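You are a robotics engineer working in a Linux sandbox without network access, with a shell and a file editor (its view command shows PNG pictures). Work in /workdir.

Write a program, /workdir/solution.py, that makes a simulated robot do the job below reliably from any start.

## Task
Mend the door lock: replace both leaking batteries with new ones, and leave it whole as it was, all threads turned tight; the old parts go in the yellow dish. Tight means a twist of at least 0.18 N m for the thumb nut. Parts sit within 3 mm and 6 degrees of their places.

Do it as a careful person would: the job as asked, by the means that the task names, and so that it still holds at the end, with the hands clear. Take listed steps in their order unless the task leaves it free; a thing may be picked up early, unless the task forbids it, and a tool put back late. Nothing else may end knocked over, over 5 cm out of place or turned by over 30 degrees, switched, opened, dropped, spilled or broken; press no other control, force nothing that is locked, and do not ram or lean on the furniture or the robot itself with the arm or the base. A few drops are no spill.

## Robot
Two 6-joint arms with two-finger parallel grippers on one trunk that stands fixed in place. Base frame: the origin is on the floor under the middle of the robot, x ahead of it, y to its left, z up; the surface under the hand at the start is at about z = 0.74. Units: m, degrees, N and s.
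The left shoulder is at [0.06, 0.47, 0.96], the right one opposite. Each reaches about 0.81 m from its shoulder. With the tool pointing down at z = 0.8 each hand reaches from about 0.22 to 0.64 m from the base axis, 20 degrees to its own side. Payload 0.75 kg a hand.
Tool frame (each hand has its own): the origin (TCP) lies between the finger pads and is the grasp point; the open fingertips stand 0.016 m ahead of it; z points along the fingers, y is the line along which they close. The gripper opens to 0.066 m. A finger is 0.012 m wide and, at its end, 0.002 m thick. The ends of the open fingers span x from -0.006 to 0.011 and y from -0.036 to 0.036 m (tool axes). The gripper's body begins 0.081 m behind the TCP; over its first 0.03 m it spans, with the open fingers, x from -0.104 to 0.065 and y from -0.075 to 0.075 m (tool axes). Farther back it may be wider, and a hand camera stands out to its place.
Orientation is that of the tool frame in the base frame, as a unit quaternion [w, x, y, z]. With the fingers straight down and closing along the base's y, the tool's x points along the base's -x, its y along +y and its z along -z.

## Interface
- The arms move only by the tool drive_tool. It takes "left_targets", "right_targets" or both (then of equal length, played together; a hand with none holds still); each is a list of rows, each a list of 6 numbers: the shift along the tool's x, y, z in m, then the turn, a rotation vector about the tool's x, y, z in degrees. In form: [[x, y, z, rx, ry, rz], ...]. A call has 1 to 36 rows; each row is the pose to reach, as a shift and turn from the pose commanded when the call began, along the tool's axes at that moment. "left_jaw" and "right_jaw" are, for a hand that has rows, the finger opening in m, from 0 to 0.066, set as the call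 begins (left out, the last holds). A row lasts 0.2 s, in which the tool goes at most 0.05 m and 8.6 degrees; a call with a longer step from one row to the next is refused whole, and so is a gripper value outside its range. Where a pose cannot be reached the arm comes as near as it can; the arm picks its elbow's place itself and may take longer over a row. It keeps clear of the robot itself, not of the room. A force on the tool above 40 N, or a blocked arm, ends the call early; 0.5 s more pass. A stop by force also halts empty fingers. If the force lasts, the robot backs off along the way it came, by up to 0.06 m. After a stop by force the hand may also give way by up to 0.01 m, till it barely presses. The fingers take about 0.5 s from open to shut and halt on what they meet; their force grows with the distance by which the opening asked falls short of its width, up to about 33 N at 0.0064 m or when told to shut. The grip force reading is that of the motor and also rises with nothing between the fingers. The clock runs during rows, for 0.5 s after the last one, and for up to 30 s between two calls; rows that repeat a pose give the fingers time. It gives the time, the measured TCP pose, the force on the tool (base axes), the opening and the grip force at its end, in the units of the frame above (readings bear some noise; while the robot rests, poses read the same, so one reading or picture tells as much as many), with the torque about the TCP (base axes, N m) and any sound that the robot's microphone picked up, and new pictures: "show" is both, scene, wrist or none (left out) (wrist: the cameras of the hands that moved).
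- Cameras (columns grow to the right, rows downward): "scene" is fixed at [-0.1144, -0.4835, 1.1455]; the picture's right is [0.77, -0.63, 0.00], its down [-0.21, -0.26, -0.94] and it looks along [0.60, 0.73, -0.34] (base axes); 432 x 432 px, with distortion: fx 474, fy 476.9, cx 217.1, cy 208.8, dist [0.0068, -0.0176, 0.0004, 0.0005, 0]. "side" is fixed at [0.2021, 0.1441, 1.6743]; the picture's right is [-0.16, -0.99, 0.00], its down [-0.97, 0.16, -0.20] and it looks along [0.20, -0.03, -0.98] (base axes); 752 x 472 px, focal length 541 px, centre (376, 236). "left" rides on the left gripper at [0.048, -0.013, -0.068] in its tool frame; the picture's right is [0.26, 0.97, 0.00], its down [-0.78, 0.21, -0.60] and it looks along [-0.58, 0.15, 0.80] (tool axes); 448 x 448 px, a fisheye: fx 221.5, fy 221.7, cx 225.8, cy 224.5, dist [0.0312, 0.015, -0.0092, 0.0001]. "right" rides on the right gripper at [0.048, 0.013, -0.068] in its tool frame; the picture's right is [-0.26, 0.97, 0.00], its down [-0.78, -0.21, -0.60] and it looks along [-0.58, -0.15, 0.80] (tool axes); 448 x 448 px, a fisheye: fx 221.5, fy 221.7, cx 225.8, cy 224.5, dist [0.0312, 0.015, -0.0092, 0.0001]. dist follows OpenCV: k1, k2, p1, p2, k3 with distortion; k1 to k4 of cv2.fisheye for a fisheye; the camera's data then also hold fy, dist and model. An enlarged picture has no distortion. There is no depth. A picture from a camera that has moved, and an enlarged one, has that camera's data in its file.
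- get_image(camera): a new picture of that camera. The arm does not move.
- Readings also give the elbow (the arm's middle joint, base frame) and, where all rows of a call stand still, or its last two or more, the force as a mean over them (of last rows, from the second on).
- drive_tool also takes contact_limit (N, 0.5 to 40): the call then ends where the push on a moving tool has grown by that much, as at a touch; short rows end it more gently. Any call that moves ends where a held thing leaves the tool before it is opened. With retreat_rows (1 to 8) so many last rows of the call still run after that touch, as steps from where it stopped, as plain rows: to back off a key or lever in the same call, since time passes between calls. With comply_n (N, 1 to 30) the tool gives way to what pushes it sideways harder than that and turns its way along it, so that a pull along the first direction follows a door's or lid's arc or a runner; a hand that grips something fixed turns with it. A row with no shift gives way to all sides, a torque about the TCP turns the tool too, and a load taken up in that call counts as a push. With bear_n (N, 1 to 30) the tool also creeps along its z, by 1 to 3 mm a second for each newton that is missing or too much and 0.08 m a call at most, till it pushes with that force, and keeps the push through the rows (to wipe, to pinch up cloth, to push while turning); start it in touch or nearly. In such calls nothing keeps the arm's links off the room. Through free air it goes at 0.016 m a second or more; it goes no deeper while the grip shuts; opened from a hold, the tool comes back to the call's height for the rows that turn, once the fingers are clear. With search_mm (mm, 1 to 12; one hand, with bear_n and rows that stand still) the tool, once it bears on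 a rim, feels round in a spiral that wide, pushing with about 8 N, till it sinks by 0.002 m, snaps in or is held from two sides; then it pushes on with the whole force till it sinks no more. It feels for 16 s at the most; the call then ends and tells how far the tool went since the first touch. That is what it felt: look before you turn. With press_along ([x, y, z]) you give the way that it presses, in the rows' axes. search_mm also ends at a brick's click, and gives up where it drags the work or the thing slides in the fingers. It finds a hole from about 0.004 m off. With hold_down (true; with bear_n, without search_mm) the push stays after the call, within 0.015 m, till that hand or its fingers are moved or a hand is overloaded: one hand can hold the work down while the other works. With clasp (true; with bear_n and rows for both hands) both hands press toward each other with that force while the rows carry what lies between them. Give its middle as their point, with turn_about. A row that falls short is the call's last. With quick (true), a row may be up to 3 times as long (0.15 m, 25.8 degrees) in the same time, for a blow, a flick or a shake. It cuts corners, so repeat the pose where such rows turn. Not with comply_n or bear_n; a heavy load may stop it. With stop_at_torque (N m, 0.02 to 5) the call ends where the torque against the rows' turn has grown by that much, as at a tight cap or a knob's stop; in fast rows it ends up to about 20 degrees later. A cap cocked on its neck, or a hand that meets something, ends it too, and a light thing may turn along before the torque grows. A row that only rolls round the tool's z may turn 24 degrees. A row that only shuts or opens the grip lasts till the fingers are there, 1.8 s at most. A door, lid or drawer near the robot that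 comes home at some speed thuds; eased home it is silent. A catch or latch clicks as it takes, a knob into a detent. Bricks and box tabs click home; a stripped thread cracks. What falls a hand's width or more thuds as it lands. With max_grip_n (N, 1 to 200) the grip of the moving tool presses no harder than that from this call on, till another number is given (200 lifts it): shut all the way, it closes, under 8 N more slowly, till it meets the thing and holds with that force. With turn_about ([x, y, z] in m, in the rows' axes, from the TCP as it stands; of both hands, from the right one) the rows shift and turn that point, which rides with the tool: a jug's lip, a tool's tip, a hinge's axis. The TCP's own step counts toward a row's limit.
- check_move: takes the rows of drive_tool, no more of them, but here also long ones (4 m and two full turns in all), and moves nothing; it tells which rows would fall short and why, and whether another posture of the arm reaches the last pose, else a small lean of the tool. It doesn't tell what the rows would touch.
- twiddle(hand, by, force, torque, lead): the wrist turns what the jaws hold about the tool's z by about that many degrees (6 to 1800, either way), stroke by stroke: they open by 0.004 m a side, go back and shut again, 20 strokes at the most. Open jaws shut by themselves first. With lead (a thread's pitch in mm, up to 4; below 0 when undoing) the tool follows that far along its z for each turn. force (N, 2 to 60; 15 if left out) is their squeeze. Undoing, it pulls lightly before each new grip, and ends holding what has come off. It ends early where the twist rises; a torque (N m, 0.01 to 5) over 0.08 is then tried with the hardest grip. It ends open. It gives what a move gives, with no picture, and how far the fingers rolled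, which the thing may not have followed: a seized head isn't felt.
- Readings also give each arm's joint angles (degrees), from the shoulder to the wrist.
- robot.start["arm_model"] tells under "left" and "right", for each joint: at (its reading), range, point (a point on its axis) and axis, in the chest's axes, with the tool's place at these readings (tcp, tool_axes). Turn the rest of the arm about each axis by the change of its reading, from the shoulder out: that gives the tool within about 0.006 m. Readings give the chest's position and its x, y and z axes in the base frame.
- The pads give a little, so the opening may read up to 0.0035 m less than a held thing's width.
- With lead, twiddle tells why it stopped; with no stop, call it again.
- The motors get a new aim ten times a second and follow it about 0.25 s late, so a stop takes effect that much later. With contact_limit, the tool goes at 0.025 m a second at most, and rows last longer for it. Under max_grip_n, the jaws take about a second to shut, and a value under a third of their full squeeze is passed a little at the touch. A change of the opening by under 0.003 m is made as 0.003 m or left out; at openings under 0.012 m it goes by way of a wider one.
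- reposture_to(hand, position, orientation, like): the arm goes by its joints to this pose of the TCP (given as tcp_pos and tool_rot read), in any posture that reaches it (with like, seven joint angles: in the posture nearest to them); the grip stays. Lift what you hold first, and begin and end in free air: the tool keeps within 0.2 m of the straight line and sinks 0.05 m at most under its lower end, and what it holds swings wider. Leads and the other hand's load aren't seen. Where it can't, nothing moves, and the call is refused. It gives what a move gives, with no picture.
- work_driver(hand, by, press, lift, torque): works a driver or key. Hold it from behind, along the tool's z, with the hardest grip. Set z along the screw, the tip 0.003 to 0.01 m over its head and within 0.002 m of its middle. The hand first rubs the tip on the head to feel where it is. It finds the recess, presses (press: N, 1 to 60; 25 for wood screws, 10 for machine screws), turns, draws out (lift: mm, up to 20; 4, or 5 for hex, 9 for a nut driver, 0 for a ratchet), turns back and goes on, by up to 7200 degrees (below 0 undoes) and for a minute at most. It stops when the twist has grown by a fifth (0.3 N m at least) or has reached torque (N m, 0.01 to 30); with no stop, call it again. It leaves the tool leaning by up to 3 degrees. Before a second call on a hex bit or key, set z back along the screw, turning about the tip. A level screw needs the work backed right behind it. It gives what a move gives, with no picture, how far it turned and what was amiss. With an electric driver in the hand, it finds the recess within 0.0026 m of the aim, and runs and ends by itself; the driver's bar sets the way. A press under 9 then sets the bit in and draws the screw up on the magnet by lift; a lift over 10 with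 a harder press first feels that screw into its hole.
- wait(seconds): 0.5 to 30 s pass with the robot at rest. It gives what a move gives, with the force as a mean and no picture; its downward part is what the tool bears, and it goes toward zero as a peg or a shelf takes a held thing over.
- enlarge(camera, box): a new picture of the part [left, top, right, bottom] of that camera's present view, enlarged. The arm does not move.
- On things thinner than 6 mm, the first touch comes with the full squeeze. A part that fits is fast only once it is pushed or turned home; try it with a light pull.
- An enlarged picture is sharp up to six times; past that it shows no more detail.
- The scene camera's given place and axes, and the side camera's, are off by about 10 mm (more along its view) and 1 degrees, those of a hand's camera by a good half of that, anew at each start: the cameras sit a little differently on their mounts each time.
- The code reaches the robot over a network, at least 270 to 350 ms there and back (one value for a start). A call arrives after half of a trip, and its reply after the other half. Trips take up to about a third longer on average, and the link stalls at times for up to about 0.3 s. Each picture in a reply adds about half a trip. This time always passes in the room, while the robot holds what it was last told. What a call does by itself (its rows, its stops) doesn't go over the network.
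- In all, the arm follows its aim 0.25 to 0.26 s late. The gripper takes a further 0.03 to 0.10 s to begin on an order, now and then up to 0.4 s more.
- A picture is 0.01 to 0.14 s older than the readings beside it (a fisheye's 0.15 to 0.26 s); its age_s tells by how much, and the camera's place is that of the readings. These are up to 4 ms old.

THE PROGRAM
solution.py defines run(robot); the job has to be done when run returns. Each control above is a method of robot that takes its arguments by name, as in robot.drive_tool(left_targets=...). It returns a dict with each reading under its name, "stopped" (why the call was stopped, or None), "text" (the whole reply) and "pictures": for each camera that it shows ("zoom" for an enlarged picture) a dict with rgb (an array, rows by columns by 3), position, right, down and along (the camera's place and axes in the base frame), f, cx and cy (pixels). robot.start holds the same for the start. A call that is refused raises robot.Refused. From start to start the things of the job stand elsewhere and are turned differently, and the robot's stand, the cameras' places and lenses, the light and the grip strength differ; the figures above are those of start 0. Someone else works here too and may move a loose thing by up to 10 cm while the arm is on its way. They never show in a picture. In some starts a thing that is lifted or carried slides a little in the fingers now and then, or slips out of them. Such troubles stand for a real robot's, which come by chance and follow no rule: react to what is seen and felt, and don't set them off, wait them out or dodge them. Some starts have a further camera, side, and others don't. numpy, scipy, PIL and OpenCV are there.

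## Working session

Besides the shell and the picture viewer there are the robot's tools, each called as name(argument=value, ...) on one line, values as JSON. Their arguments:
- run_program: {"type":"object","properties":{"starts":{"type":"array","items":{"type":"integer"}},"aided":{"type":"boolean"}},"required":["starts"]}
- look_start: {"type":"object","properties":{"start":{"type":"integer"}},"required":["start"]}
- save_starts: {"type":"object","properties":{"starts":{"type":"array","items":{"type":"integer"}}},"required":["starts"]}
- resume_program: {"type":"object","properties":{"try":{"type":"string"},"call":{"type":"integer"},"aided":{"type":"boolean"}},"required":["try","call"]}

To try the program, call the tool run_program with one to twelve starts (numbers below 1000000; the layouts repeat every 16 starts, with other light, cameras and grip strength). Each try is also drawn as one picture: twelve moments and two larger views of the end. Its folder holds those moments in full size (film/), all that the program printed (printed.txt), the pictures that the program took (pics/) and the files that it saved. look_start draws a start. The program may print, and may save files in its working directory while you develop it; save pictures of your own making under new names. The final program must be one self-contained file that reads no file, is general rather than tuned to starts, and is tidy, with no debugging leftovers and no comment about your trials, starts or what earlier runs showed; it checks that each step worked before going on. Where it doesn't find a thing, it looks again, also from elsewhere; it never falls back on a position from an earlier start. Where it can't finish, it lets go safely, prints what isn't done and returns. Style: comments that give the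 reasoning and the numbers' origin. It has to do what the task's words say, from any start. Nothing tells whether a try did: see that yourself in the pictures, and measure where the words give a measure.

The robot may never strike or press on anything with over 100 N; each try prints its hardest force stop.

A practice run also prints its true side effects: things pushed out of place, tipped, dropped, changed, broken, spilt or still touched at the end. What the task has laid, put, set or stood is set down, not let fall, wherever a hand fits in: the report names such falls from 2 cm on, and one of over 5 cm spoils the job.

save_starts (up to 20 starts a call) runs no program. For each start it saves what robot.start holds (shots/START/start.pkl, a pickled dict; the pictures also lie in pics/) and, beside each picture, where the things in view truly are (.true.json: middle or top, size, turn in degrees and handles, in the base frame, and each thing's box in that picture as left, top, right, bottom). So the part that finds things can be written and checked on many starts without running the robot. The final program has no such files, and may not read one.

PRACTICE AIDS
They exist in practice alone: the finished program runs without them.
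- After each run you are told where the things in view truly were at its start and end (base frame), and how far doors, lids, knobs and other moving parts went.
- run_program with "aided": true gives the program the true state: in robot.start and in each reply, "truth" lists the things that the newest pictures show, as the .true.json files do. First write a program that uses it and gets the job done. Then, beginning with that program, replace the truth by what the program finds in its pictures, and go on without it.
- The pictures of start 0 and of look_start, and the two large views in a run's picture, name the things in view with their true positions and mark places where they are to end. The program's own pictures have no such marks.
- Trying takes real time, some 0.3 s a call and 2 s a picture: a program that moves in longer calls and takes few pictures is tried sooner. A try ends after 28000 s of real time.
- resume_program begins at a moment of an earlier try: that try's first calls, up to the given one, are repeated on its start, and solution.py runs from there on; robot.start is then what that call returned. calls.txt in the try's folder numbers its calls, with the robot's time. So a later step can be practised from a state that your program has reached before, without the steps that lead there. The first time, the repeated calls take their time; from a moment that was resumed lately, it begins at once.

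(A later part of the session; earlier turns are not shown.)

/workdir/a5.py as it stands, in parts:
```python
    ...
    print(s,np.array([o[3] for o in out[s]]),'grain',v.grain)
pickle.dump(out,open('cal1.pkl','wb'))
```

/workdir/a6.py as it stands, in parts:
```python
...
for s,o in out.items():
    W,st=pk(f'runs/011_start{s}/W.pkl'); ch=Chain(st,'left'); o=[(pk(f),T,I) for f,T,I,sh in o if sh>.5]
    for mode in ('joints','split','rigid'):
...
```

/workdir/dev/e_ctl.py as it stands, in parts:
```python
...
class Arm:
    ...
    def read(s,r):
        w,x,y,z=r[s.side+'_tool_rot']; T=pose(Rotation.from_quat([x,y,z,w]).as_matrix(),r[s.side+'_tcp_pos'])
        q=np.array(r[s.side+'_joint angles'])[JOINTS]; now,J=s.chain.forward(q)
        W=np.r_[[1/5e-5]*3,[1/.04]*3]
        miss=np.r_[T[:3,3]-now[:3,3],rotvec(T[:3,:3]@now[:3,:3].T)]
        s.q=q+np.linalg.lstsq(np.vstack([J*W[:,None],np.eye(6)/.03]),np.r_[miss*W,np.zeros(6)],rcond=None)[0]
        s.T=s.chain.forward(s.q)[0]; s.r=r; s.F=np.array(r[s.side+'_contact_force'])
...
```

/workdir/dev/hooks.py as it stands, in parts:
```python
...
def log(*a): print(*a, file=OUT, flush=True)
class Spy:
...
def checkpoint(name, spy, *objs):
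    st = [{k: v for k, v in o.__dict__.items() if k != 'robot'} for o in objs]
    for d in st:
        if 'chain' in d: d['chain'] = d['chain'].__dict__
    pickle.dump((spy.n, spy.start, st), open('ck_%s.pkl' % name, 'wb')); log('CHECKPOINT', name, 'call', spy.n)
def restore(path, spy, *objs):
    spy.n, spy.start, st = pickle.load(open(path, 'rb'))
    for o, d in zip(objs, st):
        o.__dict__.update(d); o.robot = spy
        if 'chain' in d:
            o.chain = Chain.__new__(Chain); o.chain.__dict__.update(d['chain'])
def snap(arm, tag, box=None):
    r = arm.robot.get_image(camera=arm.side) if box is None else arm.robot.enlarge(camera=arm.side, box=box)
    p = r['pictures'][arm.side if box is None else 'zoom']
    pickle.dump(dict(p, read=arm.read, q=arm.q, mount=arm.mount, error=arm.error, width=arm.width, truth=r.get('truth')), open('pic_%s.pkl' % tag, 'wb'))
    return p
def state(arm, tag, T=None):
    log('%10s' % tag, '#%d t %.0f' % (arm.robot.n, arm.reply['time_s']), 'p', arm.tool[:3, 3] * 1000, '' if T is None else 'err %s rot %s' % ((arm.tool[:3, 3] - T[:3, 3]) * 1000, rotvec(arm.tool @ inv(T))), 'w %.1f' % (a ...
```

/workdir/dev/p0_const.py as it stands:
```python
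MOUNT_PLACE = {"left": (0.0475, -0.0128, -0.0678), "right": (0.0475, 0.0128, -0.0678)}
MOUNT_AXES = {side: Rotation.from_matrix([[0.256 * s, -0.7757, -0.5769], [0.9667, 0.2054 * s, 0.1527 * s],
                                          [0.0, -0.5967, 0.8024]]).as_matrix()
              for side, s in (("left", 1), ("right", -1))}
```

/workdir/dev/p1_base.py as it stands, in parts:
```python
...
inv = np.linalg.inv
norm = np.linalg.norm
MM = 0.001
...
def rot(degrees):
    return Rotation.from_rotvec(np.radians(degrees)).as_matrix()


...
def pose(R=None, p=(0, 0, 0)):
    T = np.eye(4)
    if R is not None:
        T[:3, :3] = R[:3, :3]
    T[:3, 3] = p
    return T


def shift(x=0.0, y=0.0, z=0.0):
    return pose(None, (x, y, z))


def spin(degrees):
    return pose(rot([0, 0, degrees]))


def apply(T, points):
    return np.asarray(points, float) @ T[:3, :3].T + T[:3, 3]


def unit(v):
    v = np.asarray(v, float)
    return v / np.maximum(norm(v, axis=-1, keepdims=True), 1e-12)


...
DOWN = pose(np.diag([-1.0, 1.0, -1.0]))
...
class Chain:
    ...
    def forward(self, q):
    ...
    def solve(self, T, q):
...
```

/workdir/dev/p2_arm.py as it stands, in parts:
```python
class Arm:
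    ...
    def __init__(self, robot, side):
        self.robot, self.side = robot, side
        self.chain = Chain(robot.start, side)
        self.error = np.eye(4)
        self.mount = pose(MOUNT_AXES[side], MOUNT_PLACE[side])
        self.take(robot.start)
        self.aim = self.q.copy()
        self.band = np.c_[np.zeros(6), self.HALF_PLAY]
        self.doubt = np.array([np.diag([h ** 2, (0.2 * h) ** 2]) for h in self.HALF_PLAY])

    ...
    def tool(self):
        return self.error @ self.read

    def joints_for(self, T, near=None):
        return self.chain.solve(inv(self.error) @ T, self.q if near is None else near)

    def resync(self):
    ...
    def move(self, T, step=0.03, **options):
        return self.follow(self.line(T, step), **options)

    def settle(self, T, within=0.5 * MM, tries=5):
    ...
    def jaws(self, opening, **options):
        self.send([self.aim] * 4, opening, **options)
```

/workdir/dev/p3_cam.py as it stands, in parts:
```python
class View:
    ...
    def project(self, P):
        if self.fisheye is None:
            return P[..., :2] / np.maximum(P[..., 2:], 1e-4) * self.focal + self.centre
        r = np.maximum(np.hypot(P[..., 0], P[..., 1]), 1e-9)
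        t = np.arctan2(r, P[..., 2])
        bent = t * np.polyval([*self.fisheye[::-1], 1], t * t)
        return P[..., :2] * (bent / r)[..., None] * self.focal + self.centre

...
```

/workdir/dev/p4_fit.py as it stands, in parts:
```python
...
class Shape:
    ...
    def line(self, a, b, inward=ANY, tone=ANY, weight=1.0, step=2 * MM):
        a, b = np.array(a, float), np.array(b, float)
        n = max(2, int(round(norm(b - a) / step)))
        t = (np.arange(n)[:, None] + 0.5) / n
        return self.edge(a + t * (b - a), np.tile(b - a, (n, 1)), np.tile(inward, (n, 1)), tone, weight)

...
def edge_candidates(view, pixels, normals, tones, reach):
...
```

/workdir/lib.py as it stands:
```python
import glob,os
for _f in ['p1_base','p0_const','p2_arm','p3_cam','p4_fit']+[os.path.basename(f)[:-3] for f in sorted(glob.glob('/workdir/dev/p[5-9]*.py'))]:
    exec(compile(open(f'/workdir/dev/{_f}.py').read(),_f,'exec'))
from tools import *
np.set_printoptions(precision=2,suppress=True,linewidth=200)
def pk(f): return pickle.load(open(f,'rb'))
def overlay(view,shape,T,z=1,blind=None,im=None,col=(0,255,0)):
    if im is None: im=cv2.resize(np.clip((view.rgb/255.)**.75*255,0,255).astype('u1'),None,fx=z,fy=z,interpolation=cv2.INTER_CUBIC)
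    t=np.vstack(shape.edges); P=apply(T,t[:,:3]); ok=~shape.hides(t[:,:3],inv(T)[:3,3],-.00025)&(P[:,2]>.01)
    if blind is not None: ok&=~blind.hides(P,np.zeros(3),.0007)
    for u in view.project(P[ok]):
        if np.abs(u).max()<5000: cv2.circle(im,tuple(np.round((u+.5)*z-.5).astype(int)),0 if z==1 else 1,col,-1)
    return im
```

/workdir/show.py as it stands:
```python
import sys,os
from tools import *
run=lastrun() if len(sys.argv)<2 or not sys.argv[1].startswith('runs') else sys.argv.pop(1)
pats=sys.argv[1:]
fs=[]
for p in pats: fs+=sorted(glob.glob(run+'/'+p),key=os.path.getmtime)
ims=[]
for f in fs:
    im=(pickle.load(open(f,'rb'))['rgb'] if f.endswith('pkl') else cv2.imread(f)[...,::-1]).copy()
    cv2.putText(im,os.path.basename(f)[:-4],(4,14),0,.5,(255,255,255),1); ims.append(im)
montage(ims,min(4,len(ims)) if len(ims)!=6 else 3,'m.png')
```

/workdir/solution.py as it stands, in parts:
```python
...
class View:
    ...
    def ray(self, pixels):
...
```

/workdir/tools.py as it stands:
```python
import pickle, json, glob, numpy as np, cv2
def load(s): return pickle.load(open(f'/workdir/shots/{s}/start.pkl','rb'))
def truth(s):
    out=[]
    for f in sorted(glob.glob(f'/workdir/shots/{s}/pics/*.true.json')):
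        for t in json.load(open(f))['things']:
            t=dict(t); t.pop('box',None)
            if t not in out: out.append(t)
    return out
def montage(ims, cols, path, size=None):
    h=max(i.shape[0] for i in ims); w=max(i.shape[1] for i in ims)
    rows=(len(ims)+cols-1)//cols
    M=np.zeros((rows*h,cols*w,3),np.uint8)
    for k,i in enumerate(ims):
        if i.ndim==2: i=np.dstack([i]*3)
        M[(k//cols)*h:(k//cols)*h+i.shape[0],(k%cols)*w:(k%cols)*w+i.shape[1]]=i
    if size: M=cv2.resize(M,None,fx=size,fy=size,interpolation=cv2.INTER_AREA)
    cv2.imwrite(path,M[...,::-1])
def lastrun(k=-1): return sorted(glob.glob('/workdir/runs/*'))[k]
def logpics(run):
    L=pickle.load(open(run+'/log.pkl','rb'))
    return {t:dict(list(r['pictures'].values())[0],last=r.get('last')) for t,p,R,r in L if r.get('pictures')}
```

View /workdir/m.png

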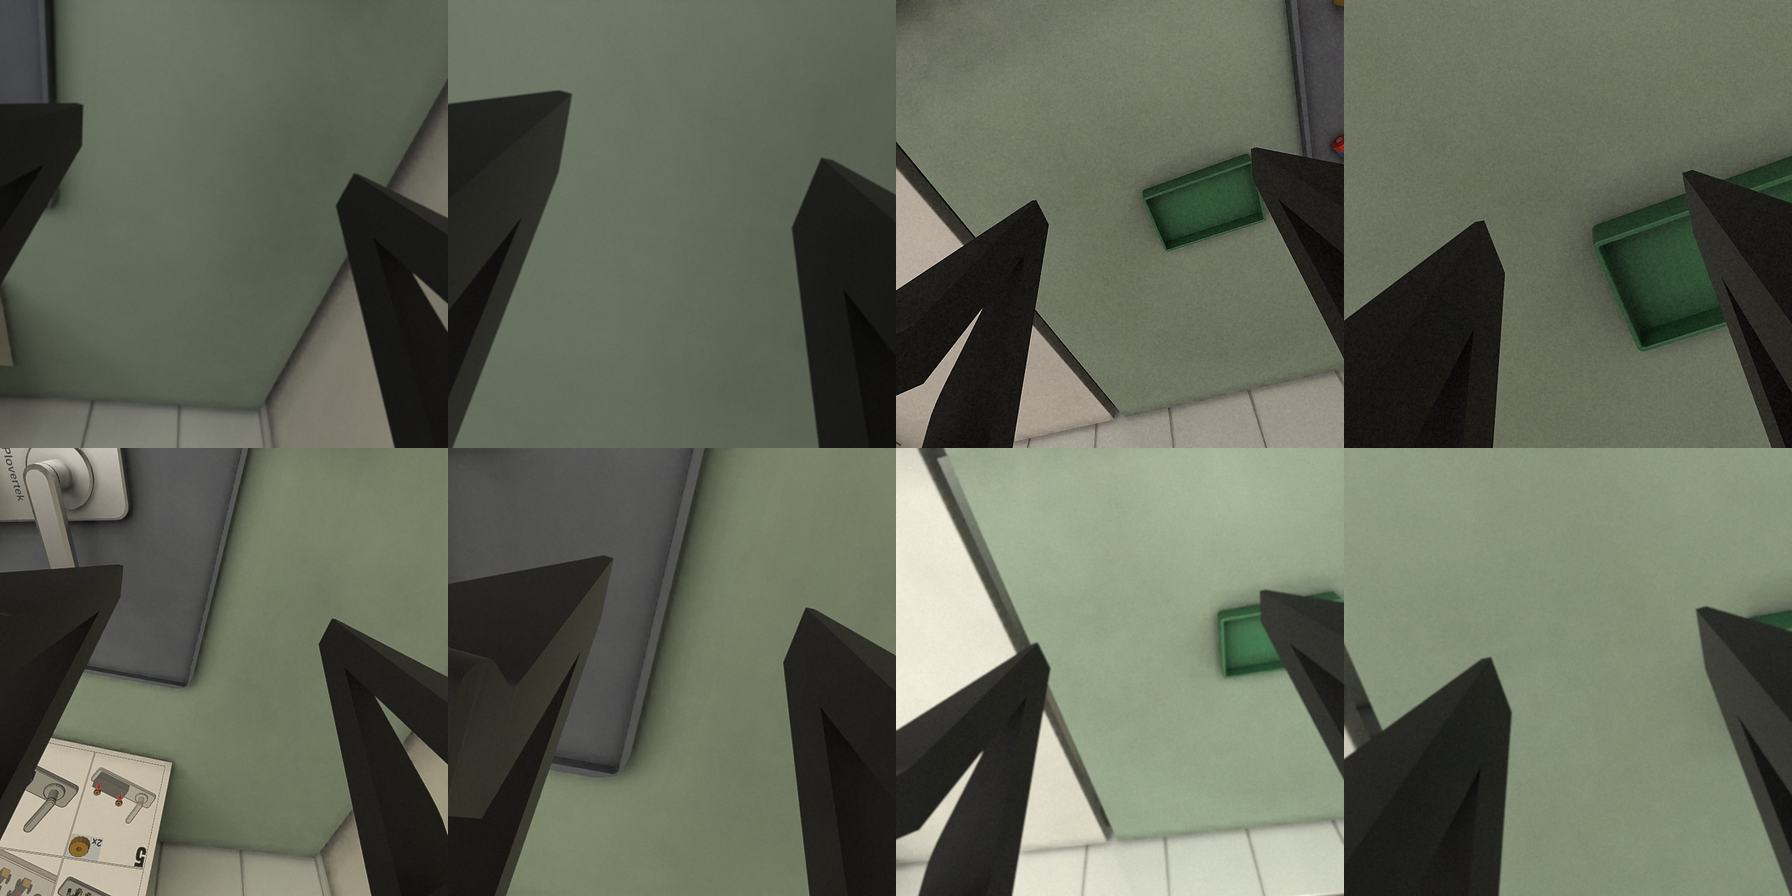

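View /workdir/m2.png

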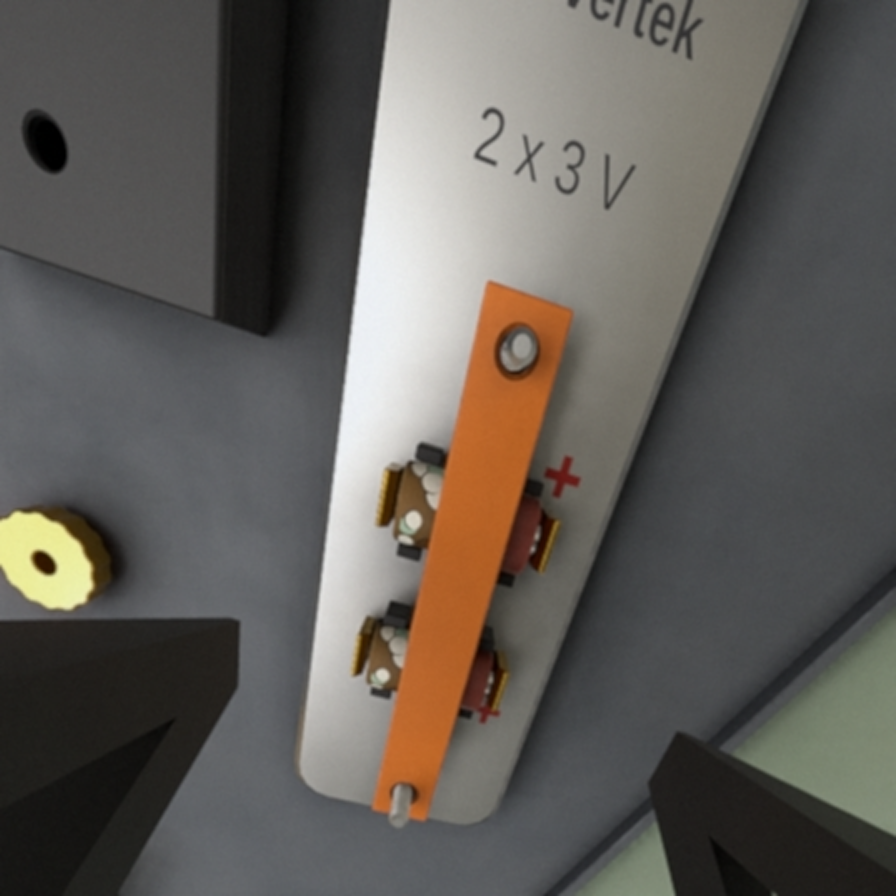

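```bash
cd /workdir && cat dev/x_fit.py | head -60; cat runs/010_start0/log.txt | cut -c1-220 | grep -v "#[0-9]* t" | head -30; cat runs/010_start0/calls.txt | tail -3; cat runs/010_start0/printed.txt | tail -20
```

```text
import re
_v=open('/workdir/dev/vis0.py').read().replace('from dev.kin import *','rv=rot; Rot=Rotation')
exec(_v)
_c=[(-.066,-.029,.034),(.066,-.029,.034),(.066,.029,.034),(-.066,.029,.034)]
def closed(nuts): return cat([seg(_c[i],_c[(i+1)%4]) for i in range(4)]+[circ([x,0,.048],.0126) for x in nuts])
def fix(L,W,tag,model,box=[110,20,340,250],radii=(20,12,8,5,3,2,2)):
    cam=Cam(snap(L,tag,box)); T=inv(L.tool@L.mount)@W
    T,r,ok,_=fit(cam,T,*model,radii=radii)
    old=L.tool; L.error=W@inv(T)@inv(L.mount)@inv(L.read)
    log('fix',tag,'res %.2f'%np.median(np.abs(r[ok])),ok.sum(),'moved',(L.tool[:3,3]-old[:3,3])*1000,rotvec(L.tool@inv(old)))
    cv2.imwrite('fit_%s.png'%tag,draw(cam,T,model[0],1)[...,::-1])
fix h1 res 0.29 129 moved [-5.29 -3.21 -6.18] [ 1.84 -1.47  0.24]
fix h2 res 0.39 108 moved [-0.31 -2.81 -1.3 ] [-0.81  0.95 -0.38]
[([0.392, 0.181, 0.778], -71.0, 0), ([0.366, 0.167, 0.849], 3.0, 2), ([0.293, 0.011, 0.753], -131.0, 0)]
fix h3 res 0.62 114 moved [ 6.29 -4.08  3.15] [ 2.82  2.44 -0.04]
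fix h4 res 0.16 126 moved [-4.38  9.94  1.28] [-4.19 -1.9   0.29]
CHECKPOINT cover call 150
   #155 get_image: None ['taken']
   #158 get_image: None ['taken']
[([0.392, 0.181, 0.778], -71.0, 0), ([0.38, 0.123, 0.838], -71.0, 1)]
[{'name': 'door lock', 'centre': [0.392, 0.181, 0.778], 'size': [0.27, 0.138, 0.064], 'yaw': -71.0, 'tilt': 0, 'foot_top_z': [0.746, 0.81]}, {'name': 'battery strap', 'centre': [0.379, 0.119, 0.787], 'size': [0.116, 0.01
CHECKPOINT open call 165
163 349.8 s drive_tool
164 352.3 s drive_tool
165 352.7 s enlarge
```

```bash
cd /workdir && cat > a7.py <<'EOF'
from lib import *
from scipy.optimize import least_squares
# finger bundle: geometry g, mounts per (start, side)
def lines(g,w):
    xa,xb,t,sc,sd,sb,dy,xa2=g; out=[]
    for s in(-1,1):
        y=s*(w/2+dy*MM); A=np.array([xa*MM,y,.016]); B=np.array([xb*MM,y,.016]); A2=np.array([xa2*MM,y+s*t*MM,.016])
        out+=[(A,B,np.array([0,s,0.])),(B,B+.03*np.array([sb,0,-1]),np.array([1,s,0.])),(A2,A2+.022*np.array([sc,s*sd,-1]),np.array([-1,-s,0.])),(A,A2,np.array([-1,0,-1.]))]
    return out
def shape(g,w):
    S=Shape()
    for a,b,i in lines(g,w):
        d=unit(b-a)*.3*MM; S.line(a+d,b-d,i,-LIGHT,step=1*MM if norm(a-b)>.004 else .4*MM)
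    return S
def score(v,S,Ts):
    t=np.vstack(S.edges); g=cv2.GaussianBlur(np.log(v.image@LIGHT+20),(0,0),2.5); gx,gy=cv2.Sobel(g,-1,1,0),cv2.Sobel(g,-1,0,1); out=[]
    for T in Ts:
        u=v.project(apply(T,t[:,:3])); n=unit(v.project(apply(T,t[:,:3]+1e-4*t[:,3:6]))-u)[:,::-1]*[1,-1]
        n*=np.sign(((v.project(apply(T,t[:,:3]+1e-4*t[:,6:9]))-u)*n).sum(1))[:,None]
        ok=(u>0).all(1)&(u<447).all(1); i=u[ok].round().astype(int)
        out.append(np.tanh(-(gx[i[:,1],i[:,0]]*n[ok,0]+gy[i[:,1],i[:,0]]*n[ok,1])*2).sum())
    return np.array(out)
g=np.array([8.3,-1.5,1.7,.3,.45,-.25,0,8.3])
data=[]
for s in (0,3,6,9,12,21):
    for side in 'LR':
        ps=[pk(f'runs/011_start{s}/pic_{side}{w}.pkl') for w in(66,30)]
        M=ps[0]['mount']; grid=[shift(x*MM,y*MM,z*MM) for x in np.arange(-14,15,1.5) for y in np.arange(-12,13,1.5) for z in(-12,-6,0,6,12)]
        Ts=[inv(D@M) for D in grid]; sc=sum(score(View(p),shape(g,p['width']),Ts) for p in ps)
        data.append((s,side,ps,np.r_[grid[sc.argmax()][:3,3]*1000,0,0,0])); print(s,side,data[-1][3],sc.max())
pickle.dump(data,open('fing.pkl','wb'))
ims=[overlay(View(p),shape(g,p['width']),inv(shift(*m[:3]*MM)@p['mount'])) for s,side,ps,m in data[:4] for p in ps]
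montage(ims,4,'m.png')
EOF
python3 a7.py
```

```text
0 L [-6.5  1.5  6.   0.   0.   0. ] 129.4118495082333
0 R [10.  -1.5 -6.   0.   0.   0. ] 155.3012719697918
3 L [1. 6. 0. 0. 0. 0.] 144.78859747955886
3 R [ 5.5 -1.5 -6.   0.   0.   0. ] 152.69429975662092
6 L [-3.5  3.   0.   0.   0.   0. ] 129.32959442676724
6 R [ 5.5  6.  -6.   0.   0.   0. ] 141.92411328164366
9 L [7. 0. 0. 0. 0. 0.] 146.92135299122512
9 R [ 1.  -4.5  0.   0.   0.   0. ] 137.4207856918047
12 L [  2.5  -3.  -12.    0.    0.    0. ] 143.88438617092356
12 R [ 8.5 -3.  -6.   0.   0.   0. ] 153.79524381880208
21 L [-5.  3.  0.  0.  0.  0.] 144.4007635920788
21 R [-2.  3.  6.  0.  0.  0.] 130.03616366231364
```

View /workdir/m.png

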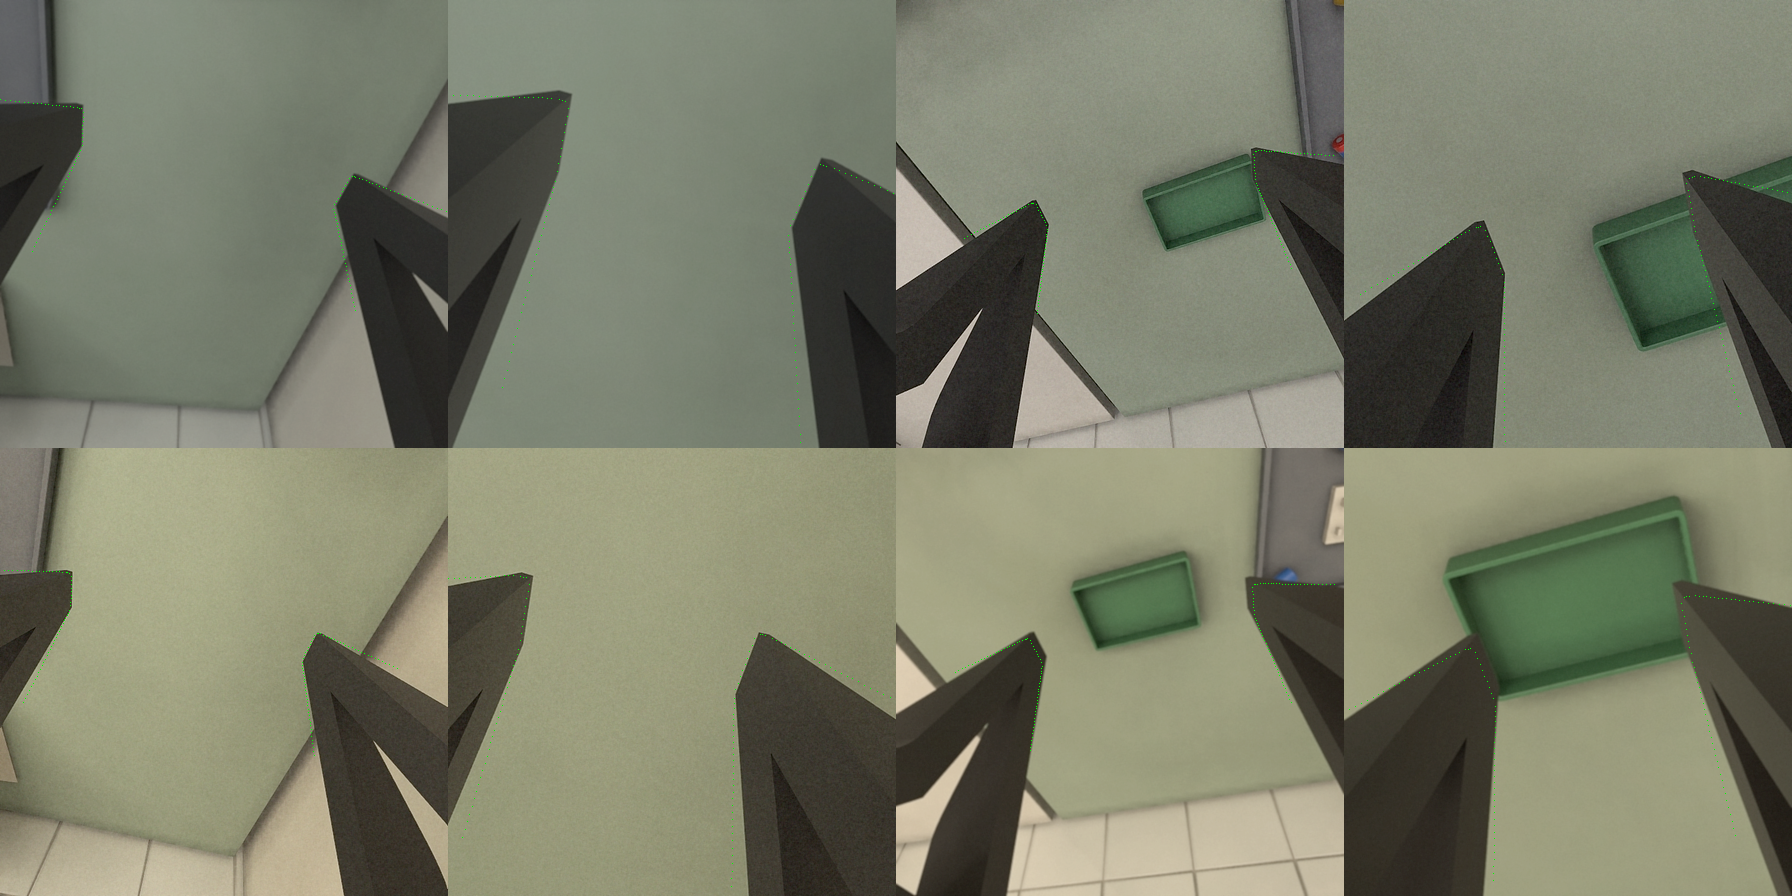

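```bash
cd /workdir && cat > a8.py <<'EOF'
from lib import *
from scipy.optimize import least_squares
exec(open('a7.py').read().split('g=np.array')[0])
data=pk('fing.pkl'); cal=pk('cal1.pkl')
g=np.array([8.3,-1.5,1.7,.3,.45,-.2,0,8.3]); ms=np.array([d[3] for d in data]); js=np.zeros((6,10))
def mount(m,M): return pose(rot(m[3:])@M[:3,:3],M[:3,3]+m[:3]*MM)
lock={}
for s,o in cal.items():
    W,st=pk(f'runs/011_start{s}/W.pkl'); lock[s]=(W,Chain(st,'left'),[(pk(f),T,np.linalg.cholesky(I+np.eye(6)*1e-6).T) for f,T,I,sh in o if sh>.5])
def lockres(s,m,x):
    W,ch,o=lock[s]; Wl=W@shift(*x[6:9]/1000)@spin(x[9])
    return np.concatenate([C@gap(T,inv(ch.forward(p['q']+x[:6])[0]@mount(m,p['mount']))@Wl) for p,T,C in o]+[x/np.r_[[3]*6,[20]*3,3]*3])/3
for it,reach in enumerate((14,10,6,3,2,2)):
    obs=[]
    for k,(s,side,ps,_) in enumerate(data):
        for p in ps:
            v=View(p); T=inv(mount(ms[k],p['mount']))
            for li,(a,b,i) in enumerate(lines(g,p['width'])):
                n=16 if li%4!=3 else 2; t=(np.arange(n)+.5)/n*.84+.08 if n>2 else np.array([.4,.6]); P=a+t[:,None]*(b-a); u=v.project(apply(T,P))
                nn=unit(v.project(apply(T,P+1e-4*unit(b-a)))-u)[:,::-1]*[1,-1]; nn*=np.sign(((v.project(apply(T,P+1e-4*i))-u)*nn).sum(1))[:,None]
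                off,mer=edge_candidates(v,u,nn,np.tile(-LIGHT,(n,1)),reach); ok=(mer[:,0]>.4)&(u>5).all(1)&(u<442).all(1)
                obs.append((k,p,v,li,v.ray(u+off[:,:1]*nn)[ok]))
    def fres(g,m,ob):
        r=[]
        for k,p,v,li,rays in ob:
            a,b,_=lines(g,p['width'])[li]; T=inv(mount(m,p['mount'])); n=unit(np.cross(apply(T,a),apply(T,b))); r.append(rays@n*v.focal[0])
        return np.concatenate(r)
    def part(k,g,m,j):
        r=[fres(g,m,[o for o in obs if o[0]==k])/1.0,m/np.r_[[8]*3,[.4]*3]]
        if k%2==0: r.append(lockres(data[k][0],m,j))
        return np.concatenate(r)
    for _ in range(3):
        N=8+72+60; H=np.eye(N)*1e-6; b=np.zeros(N); H[6,6]+=1/.3**2; b[6]-=g[6]/.3**2
        for k in range(12):
            x=np.r_[g,ms[k],js[k//2]]; f=lambda x:part(k,x[:8],x[8:14],x[14:]); r=f(x); n=24 if k%2==0 else 14
            J=np.array([(f(x+1e-3*e)-r)/1e-3 for e in np.eye(24)[:n]]).T; w=1/np.sqrt(1+(r/1.5)**2)
            idx=np.r_[np.arange(8),8+6*k+np.arange(6),80+10*(k//2)+np.arange(10)][:n]
            H[np.ix_(idx,idx)]+=J.T@(J*w[:,None]); b[idx]-=J.T@(w*r)
        d=np.linalg.solve(H,b); g+=d[:8]; ms+=d[8:80].reshape(12,6); js+=d[80:].reshape(6,10)
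    print(it,np.round(g,3).tolist(),[round(1.48*np.median(np.abs(fres(g,ms[k],[o for o in obs if o[0]==k]))),2) for k in range(12)])
print(np.sqrt(np.diag(inv(H)))[:8]); print(ms); print(js)
for li in range(8): print(li,[round(np.median(np.concatenate([fres(g,ms[o[0]],[o]) for o in obs if o[3]==li and (o[1]['width']>.05)==big])),2) for big in(0,1)])
pickle.dump((g,ms,js),open('fing2.pkl','wb'))
EOF
time python3 a8.py
```

```text
0 [8.018, -2.414, 1.392, 0.24, 0.327, -0.125, 0.389, 7.832] [np.float64(1.02), np.float64(0.52), np.float64(0.62), np.float64(0.74), np.float64(0.84), np.float64(1.22), np.float64(1.19), np.float64(0.79), np.float64(0.88), np.float64(1.49), np.float64(0.76), np.float64(0.71)]
1 [7.604, -2.306, 1.087, 0.235, 0.34, -0.127, 0.342, 7.995] [np.float64(0.85), np.float64(0.32), np.float64(0.67), np.float64(0.46), np.float64(0.69), np.float64(1.15), np.float64(0.97), np.float64(0.74), np.float64(0.81), np.float64(1.01), np.float64(0.55), np.float64(0.64)]
2 [7.691, -2.149, 1.014, 0.232, 0.35, -0.129, 0.251, 8.136] [np.float64(0.78), np.float64(0.29), np.float64(0.64), np.float64(0.42), np.float64(0.66), np.float64(0.77), np.float64(0.8), np.float64(0.63), np.float64(0.75), np.float64(0.78), np.float64(0.52), np.float64(0.39)]
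3 [7.911, -1.925, 1.135, 0.223, 0.371, -0.136, 0.142, 8.245] [np.float64(0.7), np.float64(0.36), np.float64(0.57), np.float64(0.32), np.float64(0.53), np.float64(0.45), np.float64(0.6), np.float64(0.59), np.float64(0.6), np.float64(0.55), np.float64(0.51), np.float64(0.39)]
4 [8.026, -1.823, 1.21, 0.216, 0.393, -0.138, 0.068, 8.31] [np.float64(0.64), np.float64(0.37), np.float64(0.47), np.float64(0.32), np.float64(0.47), np.float64(0.44), np.float64(0.51), np.float64(0.57), np.float64(0.52), np.float64(0.57), np.float64(0.52), np.float64(0.37)]
5 [8.108, -1.757, 1.248, 0.211, 0.405, -0.139, 0.024, 8.355] [np.float64(0.59), np.float64(0.39), np.float64(0.42), np.float64(0.35), np.float64(0.45), np.float64(0.42), np.float64(0.51), np.float64(0.55), np.float64(0.44), np.float64(0.49), np.float64(0.52), np.float64(0.42)]
[0.11 0.1  0.11 0.   0.01 0.   0.01 0.09]
[[ -8.01   1.27   5.99   0.02   0.31  -0.29]
 [  9.26  -0.57  -8.36   0.13   0.39   0.5 ]
 [ -0.09   5.17  -0.46  -0.07   0.43  -0.56]
 [  5.65  -0.06 -12.09   0.08   0.1    1.01]
 [ -4.21   3.15   0.85  -0.01  -0.09  -0.27]
 [  6.43   5.38 -12.35  -0.47  -0.12  -0.41]
 [  6.74  -0.6   -0.98  -0.26  -0.14  -0.02]
 [  0.52  -4.39  -3.72  -0.1    0.4    0.43]
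 [  1.59  -3.62 -15.75   0.21   0.28  -0.29]
 [  6.79  -2.8   -6.85   0.2    0.59   0.15]
 [ -4.12   2.29  -0.92  -0.29  -0.2   -0.18]
 [ -0.63   1.96   0.53  -0.61  -0.27  -0.36]]
[[ 0.63 -0.01 -0.77 -3.02  2.35 -1.13 -3.95 -0.34  3.54  0.4 ]
 [-0.83 -0.51  0.66  2.32  0.87 -0.52  2.75 -5.13 -0.65  0.1 ]
 [-0.35  0.15 -0.18  0.91  2.63 -1.06  0.52 -7.86  0.3   0.54]
 [-0.34  0.   -0.36  1.42  1.13 -1.55  2.12 -2.53  0.76  0.09]
 [-0.11  0.07 -0.08 -0.32  1.34 -2.66 -1.57 -3.34  0.29  0.13]
 [-0.28 -0.48 -0.03  1.24 -1.2   1.89  1.52  4.37  1.69 -0.78]]
0 [np.float64(-0.55), np.float64(0.17)]
1 [np.float64(0.67), np.float64(-0.11)]
2 [np.float64(0.02), np.float64(0.0)]
3 [np.float64(0.02), np.float64(0.03)]
4 [np.float64(0.38), np.float64(-0.21)]
5 [np.float64(-0.41), np.float64(0.11)]
6 [np.float64(-0.0), np.float64(-0.14)]
7 [np.float64(-0.03), np.float64(0.12)]
real	0m12.241s
user	0m12.206s
sys	0m0.252s
```

```bash
cd /workdir && sed -i 's/(14,10,6,3,2,2)/(14,10,6,3,2,2,2,2,2,2,2,2,2,2,2,2)/; s/for _ in range(3):/for _ in range(5):/' a8.py && python3 a8.py | sed 's/np.float64//g' | tail -32
```

```text
11 [8.13, -1.752, 1.276, 0.211, 0.406, -0.139, 0.015, 8.356] [(0.58), (0.38), (0.41), (0.32), (0.43), (0.45), (0.5), (0.56), (0.45), (0.56), (0.5), (0.41)]
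12 [8.129, -1.752, 1.276, 0.211, 0.406, -0.139, 0.015, 8.356] [(0.58), (0.38), (0.41), (0.32), (0.43), (0.45), (0.5), (0.56), (0.45), (0.56), (0.5), (0.41)]
13 [8.13, -1.752, 1.277, 0.211, 0.406, -0.139, 0.015, 8.356] [(0.58), (0.38), (0.41), (0.31), (0.43), (0.45), (0.5), (0.55), (0.45), (0.56), (0.5), (0.41)]
14 [8.129, -1.752, 1.276, 0.211, 0.406, -0.139, 0.015, 8.356] [(0.58), (0.38), (0.41), (0.32), (0.43), (0.45), (0.5), (0.56), (0.45), (0.56), (0.5), (0.41)]
15 [8.13, -1.752, 1.277, 0.211, 0.406, -0.139, 0.015, 8.355] [(0.58), (0.38), (0.41), (0.32), (0.43), (0.45), (0.5), (0.56), (0.45), (0.56), (0.5), (0.41)]
[0.12 0.1  0.11 0.   0.01 0.   0.01 0.09]
[[ -8.02   1.29   6.02   0.03   0.31  -0.28]
 [  9.29  -0.57  -8.3    0.13   0.37   0.5 ]
 [ -0.09   5.17  -0.43  -0.07   0.43  -0.56]
 [  5.67   0.06 -12.04   0.13   0.08   1.04]
 [ -4.22   3.16   0.88  -0.01  -0.08  -0.27]
 [  6.43   5.39 -12.22  -0.45  -0.14  -0.41]
 [  6.74  -0.59  -0.95  -0.26  -0.14  -0.02]
 [  0.54  -4.28  -3.67  -0.05   0.39   0.46]
 [  1.59  -3.6  -15.71   0.22   0.28  -0.29]
 [  6.79  -2.54  -6.8    0.31   0.58   0.23]
 [ -4.13   2.29  -0.88  -0.29  -0.19  -0.17]
 [ -0.6    1.98   0.59  -0.59  -0.3   -0.36]]
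[[ 0.64 -0.02 -0.76 -3.02  2.34 -1.12 -3.94 -0.34  3.54  0.4 ]
 [-0.83 -0.51  0.66  2.32  0.87 -0.52  2.76 -5.12 -0.66  0.1 ]
 [-0.35  0.14 -0.18  0.9   2.63 -1.06  0.52 -7.86  0.25  0.54]
 [-0.34 -0.01 -0.35  1.41  1.13 -1.55  2.12 -2.53  0.75  0.09]
 [-0.11  0.06 -0.08 -0.32  1.34 -2.65 -1.57 -3.34  0.28  0.13]
 [-0.28 -0.48 -0.04  1.24 -1.2   1.89  1.56  4.4   1.64 -0.78]]
0 [(-0.52), (0.15)]
1 [(0.65), (-0.12)]
2 [(0.0), (0.03)]
3 [(0.03), (0.06)]
4 [(0.36), (-0.19)]
5 [(-0.4), (0.1)]
6 [(-0.01), (-0.14)]
7 [(-0.05), (0.09)]
```

```bash
cd /workdir && ls dev && python3 - <<'EOF'
import re
s=open('dev/p2_arm.py').read()
s=s.replace("        self.error = np.eye(4)\n        self.mount = pose(MOUNT_AXES[side], MOUNT_PLACE[side])\n","        self.offsets = np.zeros(6)\n        self.mount = pose(MOUNT_AXES[side], MOUNT_PLACE[side])\n")
s=s.replace("        return self.error @ self.read\n","        return self.chain.forward(self.q + self.offsets)[0]\n\n    @property\n    def camera(self):\n        return self.tool @ self.mount\n")
s=s.replace("        return self.chain.solve(inv(self.error) @ T, self.q if near is None else near)\n","        q = self.chain.solve(T, (self.q if near is None else near) + self.offsets)\n        return None if q is None else q - self.offsets\n")
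open('dev/p2_arm.py','w').write(s)
s=open('dev/hooks.py').read().replace("error=arm.error","offsets=arm.offsets, tool=arm.tool")
open('dev/hooks.py','w').write(s)
EOF
cat > mk.sh <<'EOF'
#!/bin/bash
cd /workdir; cat dev/p1_base.py dev/p0_const.py dev/p[2-9]*.py dev/hooks.py "$@" > solution.py; python3 -m py_compile solution.py
EOF
cat > dev/e5.py <<'EOF'
def flat(x,y,z,yaw): return shift(x,y,z)@spin(yaw)@DOWN
def views(L,W,tag,n,seed):
    rng=np.random.default_rng(seed); c=apply(W,[0,0,.015])
    for k,y in enumerate(np.linspace(-125,165,n)):
        for _ in range(200):
            Rt=pose(rot([*rng.normal(0,12,2),0]))@spin(y-45)@DOWN
            d=unit(Rt[:3,:3]@unit([rng.uniform(-.3,.1),rng.uniform(-.1,.1),1]))
            G=pose(Rt,c-d*rng.uniform(.13,.17)-Rt[:3,:3]@L.mount[:3,3]); q=L.joints_for(G)
            if q is not None and G[2,3]>.84 and abs(q[5])<170 and .28<G[0,3]<.45: break
        else: continue
        L.move(shift(z=.01)@G); L.move(G)
        v=View(dict(L.robot.start['pictures']['left'])); uv=v.project(apply(inv(L.camera)@W,[[x,y,z] for x in(-.062,.075) for y in(-.036,.036) for z in(0,.03)]))
        snap(L,'%s%02d'%(tag,k),[int(a) for a in (*np.clip(uv.min(0)-3,0,447),*np.clip(uv.max(0)+3,0,447))])
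def run(robot):
    robot=Spy(robot); L=Arm.__new__(Arm); R=Arm.__new__(Arm); restore('/workdir/runs/010_start0/ck_open.pkl',robot,L,R)
    L.offsets=np.array([.64,-.02,-.76,-3.02,2.34,-1.12]); L.mount=pose(rot([.03,.31,-.28])@L.mount[:3,:3],L.mount[:3,3]+np.array([-8.02,1.29,6.02])*MM); R.offsets=np.zeros(6)
    W=shift(0.379,0.121,0.762)@spin(-71)@shift(-.00394,-.00034,.00354)@spin(.4); W=shift(y=-.0015)@W
    views(L,W,'s',5,1)
    G=W@shift(-.003,0,.021+.016)@DOWN
    L.move(shift(z=.04)@G,jaw=.03); L.settle(shift(z=.04)@G); L.move(G,step=.01); L.settle(G); state(L,'at',G); snap(L,'g0',[140,110,310,280]); L.jaws(0); state(L,'shut',G)
    L.move(shift(z=.05)@G,step=.005); state(L,'lifted'); snap(L,'g1',[110,20,340,250])
    P=flat(.30,.125,.746+.0035+.016+.001,-71)
    P=flat(.445,.14,.746+.0035+.016+.001,-71)
    L.move(shift(z=.08)@P); L.move(shift(z=.02)@P); L.move(P,step=.005); state(L,'down',P); L.jaws(.03); L.move(shift(z=.09)@P,jaw=.03); L.jaws(.066); snap(L,'g2',[110,20,340,250])
    views(L,W,'c',9,2)
    log([t for t in robot.truth if t['name'] in('battery strap','leaking battery','door lock')])
    L.W=W; checkpoint('bare',robot,L,R)
EOF
./mk.sh dev/e5.py
```

```text
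base0.py
e1.py
e2.py
e3.py
e4.py
e_ctl.py
e_id.py
hooks.py
kin.py
p0_const.py
p1_base.py
p2_arm.py
p3_cam.py
p4_fit.py
vis0.py
x_fit.py
x_roll.py
```

resume_program(try="010_start0", call=165, aided=true)

```text
start 0: the program crashed; ended at 388 s after 17 calls; force stops 0; side effects: none; picture: runs/012_start0/film.png
truly, at the start (base frame, m): door lock middle [0.392, 0.184, 0.778], turned -71.0 degrees; battery cover middle [0.379, 0.121, 0.779], turned -71.0 degrees; fresh battery middle [0.541, -0.064, 0.748], turned -31.0 degrees; fresh battery middle [0.456, -0.158, 0.755], turned 121.0 degrees; thumb nut middle [0.363, 0.169, 0.803], turned -71.0 degrees; thumb nut middle [0.395, 0.074, 0.803], turned -71.0 degrees; yellow dish top [0.279, -0.101, 0.75], turned -90.0 degrees; yellow dish middle [0.279, -0.101, 0.758], turned -90.0 degrees; repair tray middle [0.34, 0.093, 0.747], turned -90.0 degrees; cell rest middle [0.414, -0.097, 0.753], turned -90.0 degrees; leaflet middle [0.7, 0.099, 0.873], turned -90.0 degrees; recycling tub middle [0.468, -0.31, 0.75], turned -90.0 degrees
truly, at the end (base frame, m): door lock middle [0.392, 0.181, 0.778], turned -71.0 degrees; battery strap middle [0.379, 0.119, 0.787], turned -71.0 degrees; battery cover middle [0.265, 0.193, 0.763], turned -72.0 degrees; fresh battery middle [0.541, -0.064, 0.748], turned -31.0 degrees; fresh battery middle [0.456, -0.159, 0.755], turned 121.0 degrees; thumb nut middle [0.283, 0.062, 0.753], turned -179.0 degrees; thumb nut middle [0.293, 0.011, 0.753], turned -131.0 degrees; leaking battery middle [0.373, 0.137, 0.773], turned -71.0 degrees; leaking battery middle [0.385, 0.101, 0.773], turned -71.0 degrees; yellow dish top [0.279, -0.102, 0.75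], turned -90.0 degrees; repair tray middle [0.341, 0.092, 0.747], turned -90.0 degrees; cell rest middle [0.414, -0.098, 0.753], turned -90.0 degrees; yellow dish middle [0.279, -0.102, 0.758], turned -90.0 degrees; recycling tub middle [0.468, -0.31, 0.75], turned -90.0 degrees; leaflet middle [0.7, 0.099, 0.873], turned -90.0 degrees
Traceback (most recent call last):
  File "solution.py", line 417, in run
    L.move(shift(z=.04)@G,jaw=.03); L.settle(shift(z=.04)@G); L.move(G,step=.01); L.settle(G); state(L,'at',G); snap(L,'g0',[140,110,310,280]); L.jaws(0); state(L,'shut',G)
                                    ~~~~~~~~^^^^^^^^^^^^^^^^
  File "solution.py", line 197, in settle
    self.move(T)
    ~~~~~~~~~^^^
  File "solution.py", line 183, in move
    return self.follow(self.line(T, step), **options)
           ~~~~~~~~~~~^^^^^^^^^^^^^^^^^^^^^^^^^^^^^^^
  File "solution.py", line 162, in follow
    if not self.send(aims[i:i + 36], jaw, **options):
           ~~~~~~~~~^^^^^^^^^^^^^^^^^^^^^^^^^^^^^^^^
  File "solution.py", line 145, in send
    self.take(self.robot.drive_tool(**options))
              ~~~~~~~~~~~~~~~~~~~~~^^^^^^^^^^^
  File "solution.py", line 374, in call
    r = getattr(s.robot, name)(**kw)
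Refused: row 1 steps farther than a row can; nothing moved
```

```bash
cd /workdir && cat runs/012_start0/log.txt | cut -c1-400; python3 show.py 'pic_s*.pkl'
```

```text
(no output)
```

View /workdir/m.png

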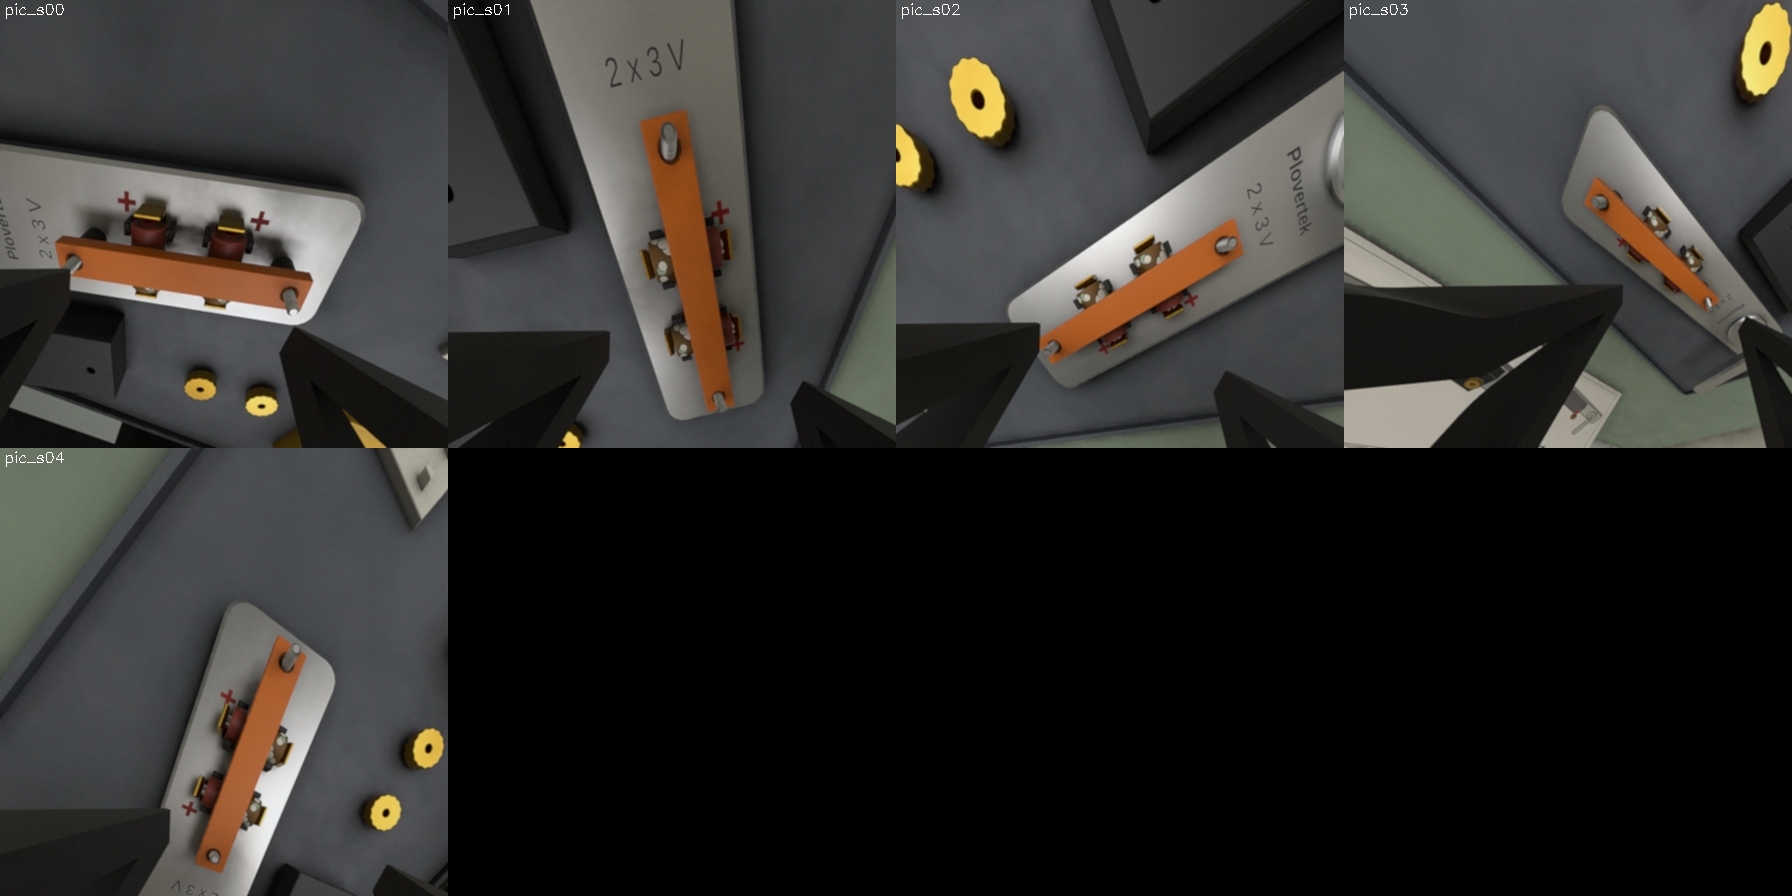

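```bash
cd /workdir && python3 -c "
from lib import *
st=load(0); print(Chain(st,'left').limits.tolist(), Chain(st,'right').limits.tolist(), Chain(st,'left').points, Chain(st,'left').axes,Chain(st,'left').at)
for f in sorted(glob.glob('runs/012_start0/pic_s*.pkl')): print(pk(f)['q'])
"
```

```text
[[-175.0, 175.0], [-104.0, 70.0], [2.0, 178.0], [-175.0, 175.0], [-105.0, 126.0], [-175.0, 175.0]] [[-175.0, 175.0], [-104.0, 70.0], [2.0, 178.0], [-175.0, 175.0], [-105.0, 126.0], [-175.0, 175.0]] [[0.06 0.47 0.91]
 [0.06 0.47 0.96]
 [0.18 0.42 1.24]
 [0.36 0.33 1.22]
 [0.45 0.29 1.21]
 [0.45 0.29 1.11]] [[ 0.    0.   -1.  ]
 [ 0.42  0.91  0.  ]
 [ 0.42  0.91  0.  ]
 [-0.9   0.42  0.08]
 [ 0.42  0.91  0.  ]
 [ 0.01 -0.01  1.  ]] [25.09 13.61 81.17 -0.04 86.02 24.96]
[  44.19   38.74   71.08    7.19   78.47 -125.28]
[ 52.31  33.28  82.59  -6.21  63.3  -39.76]
[43.6  35.27 76.49  7.69 71.71 18.71]
[48.31 30.59 84.08 -1.66 69.3  99.39]
[ 38.82  12.82 112.38  27.1   39.58 144.78]
```

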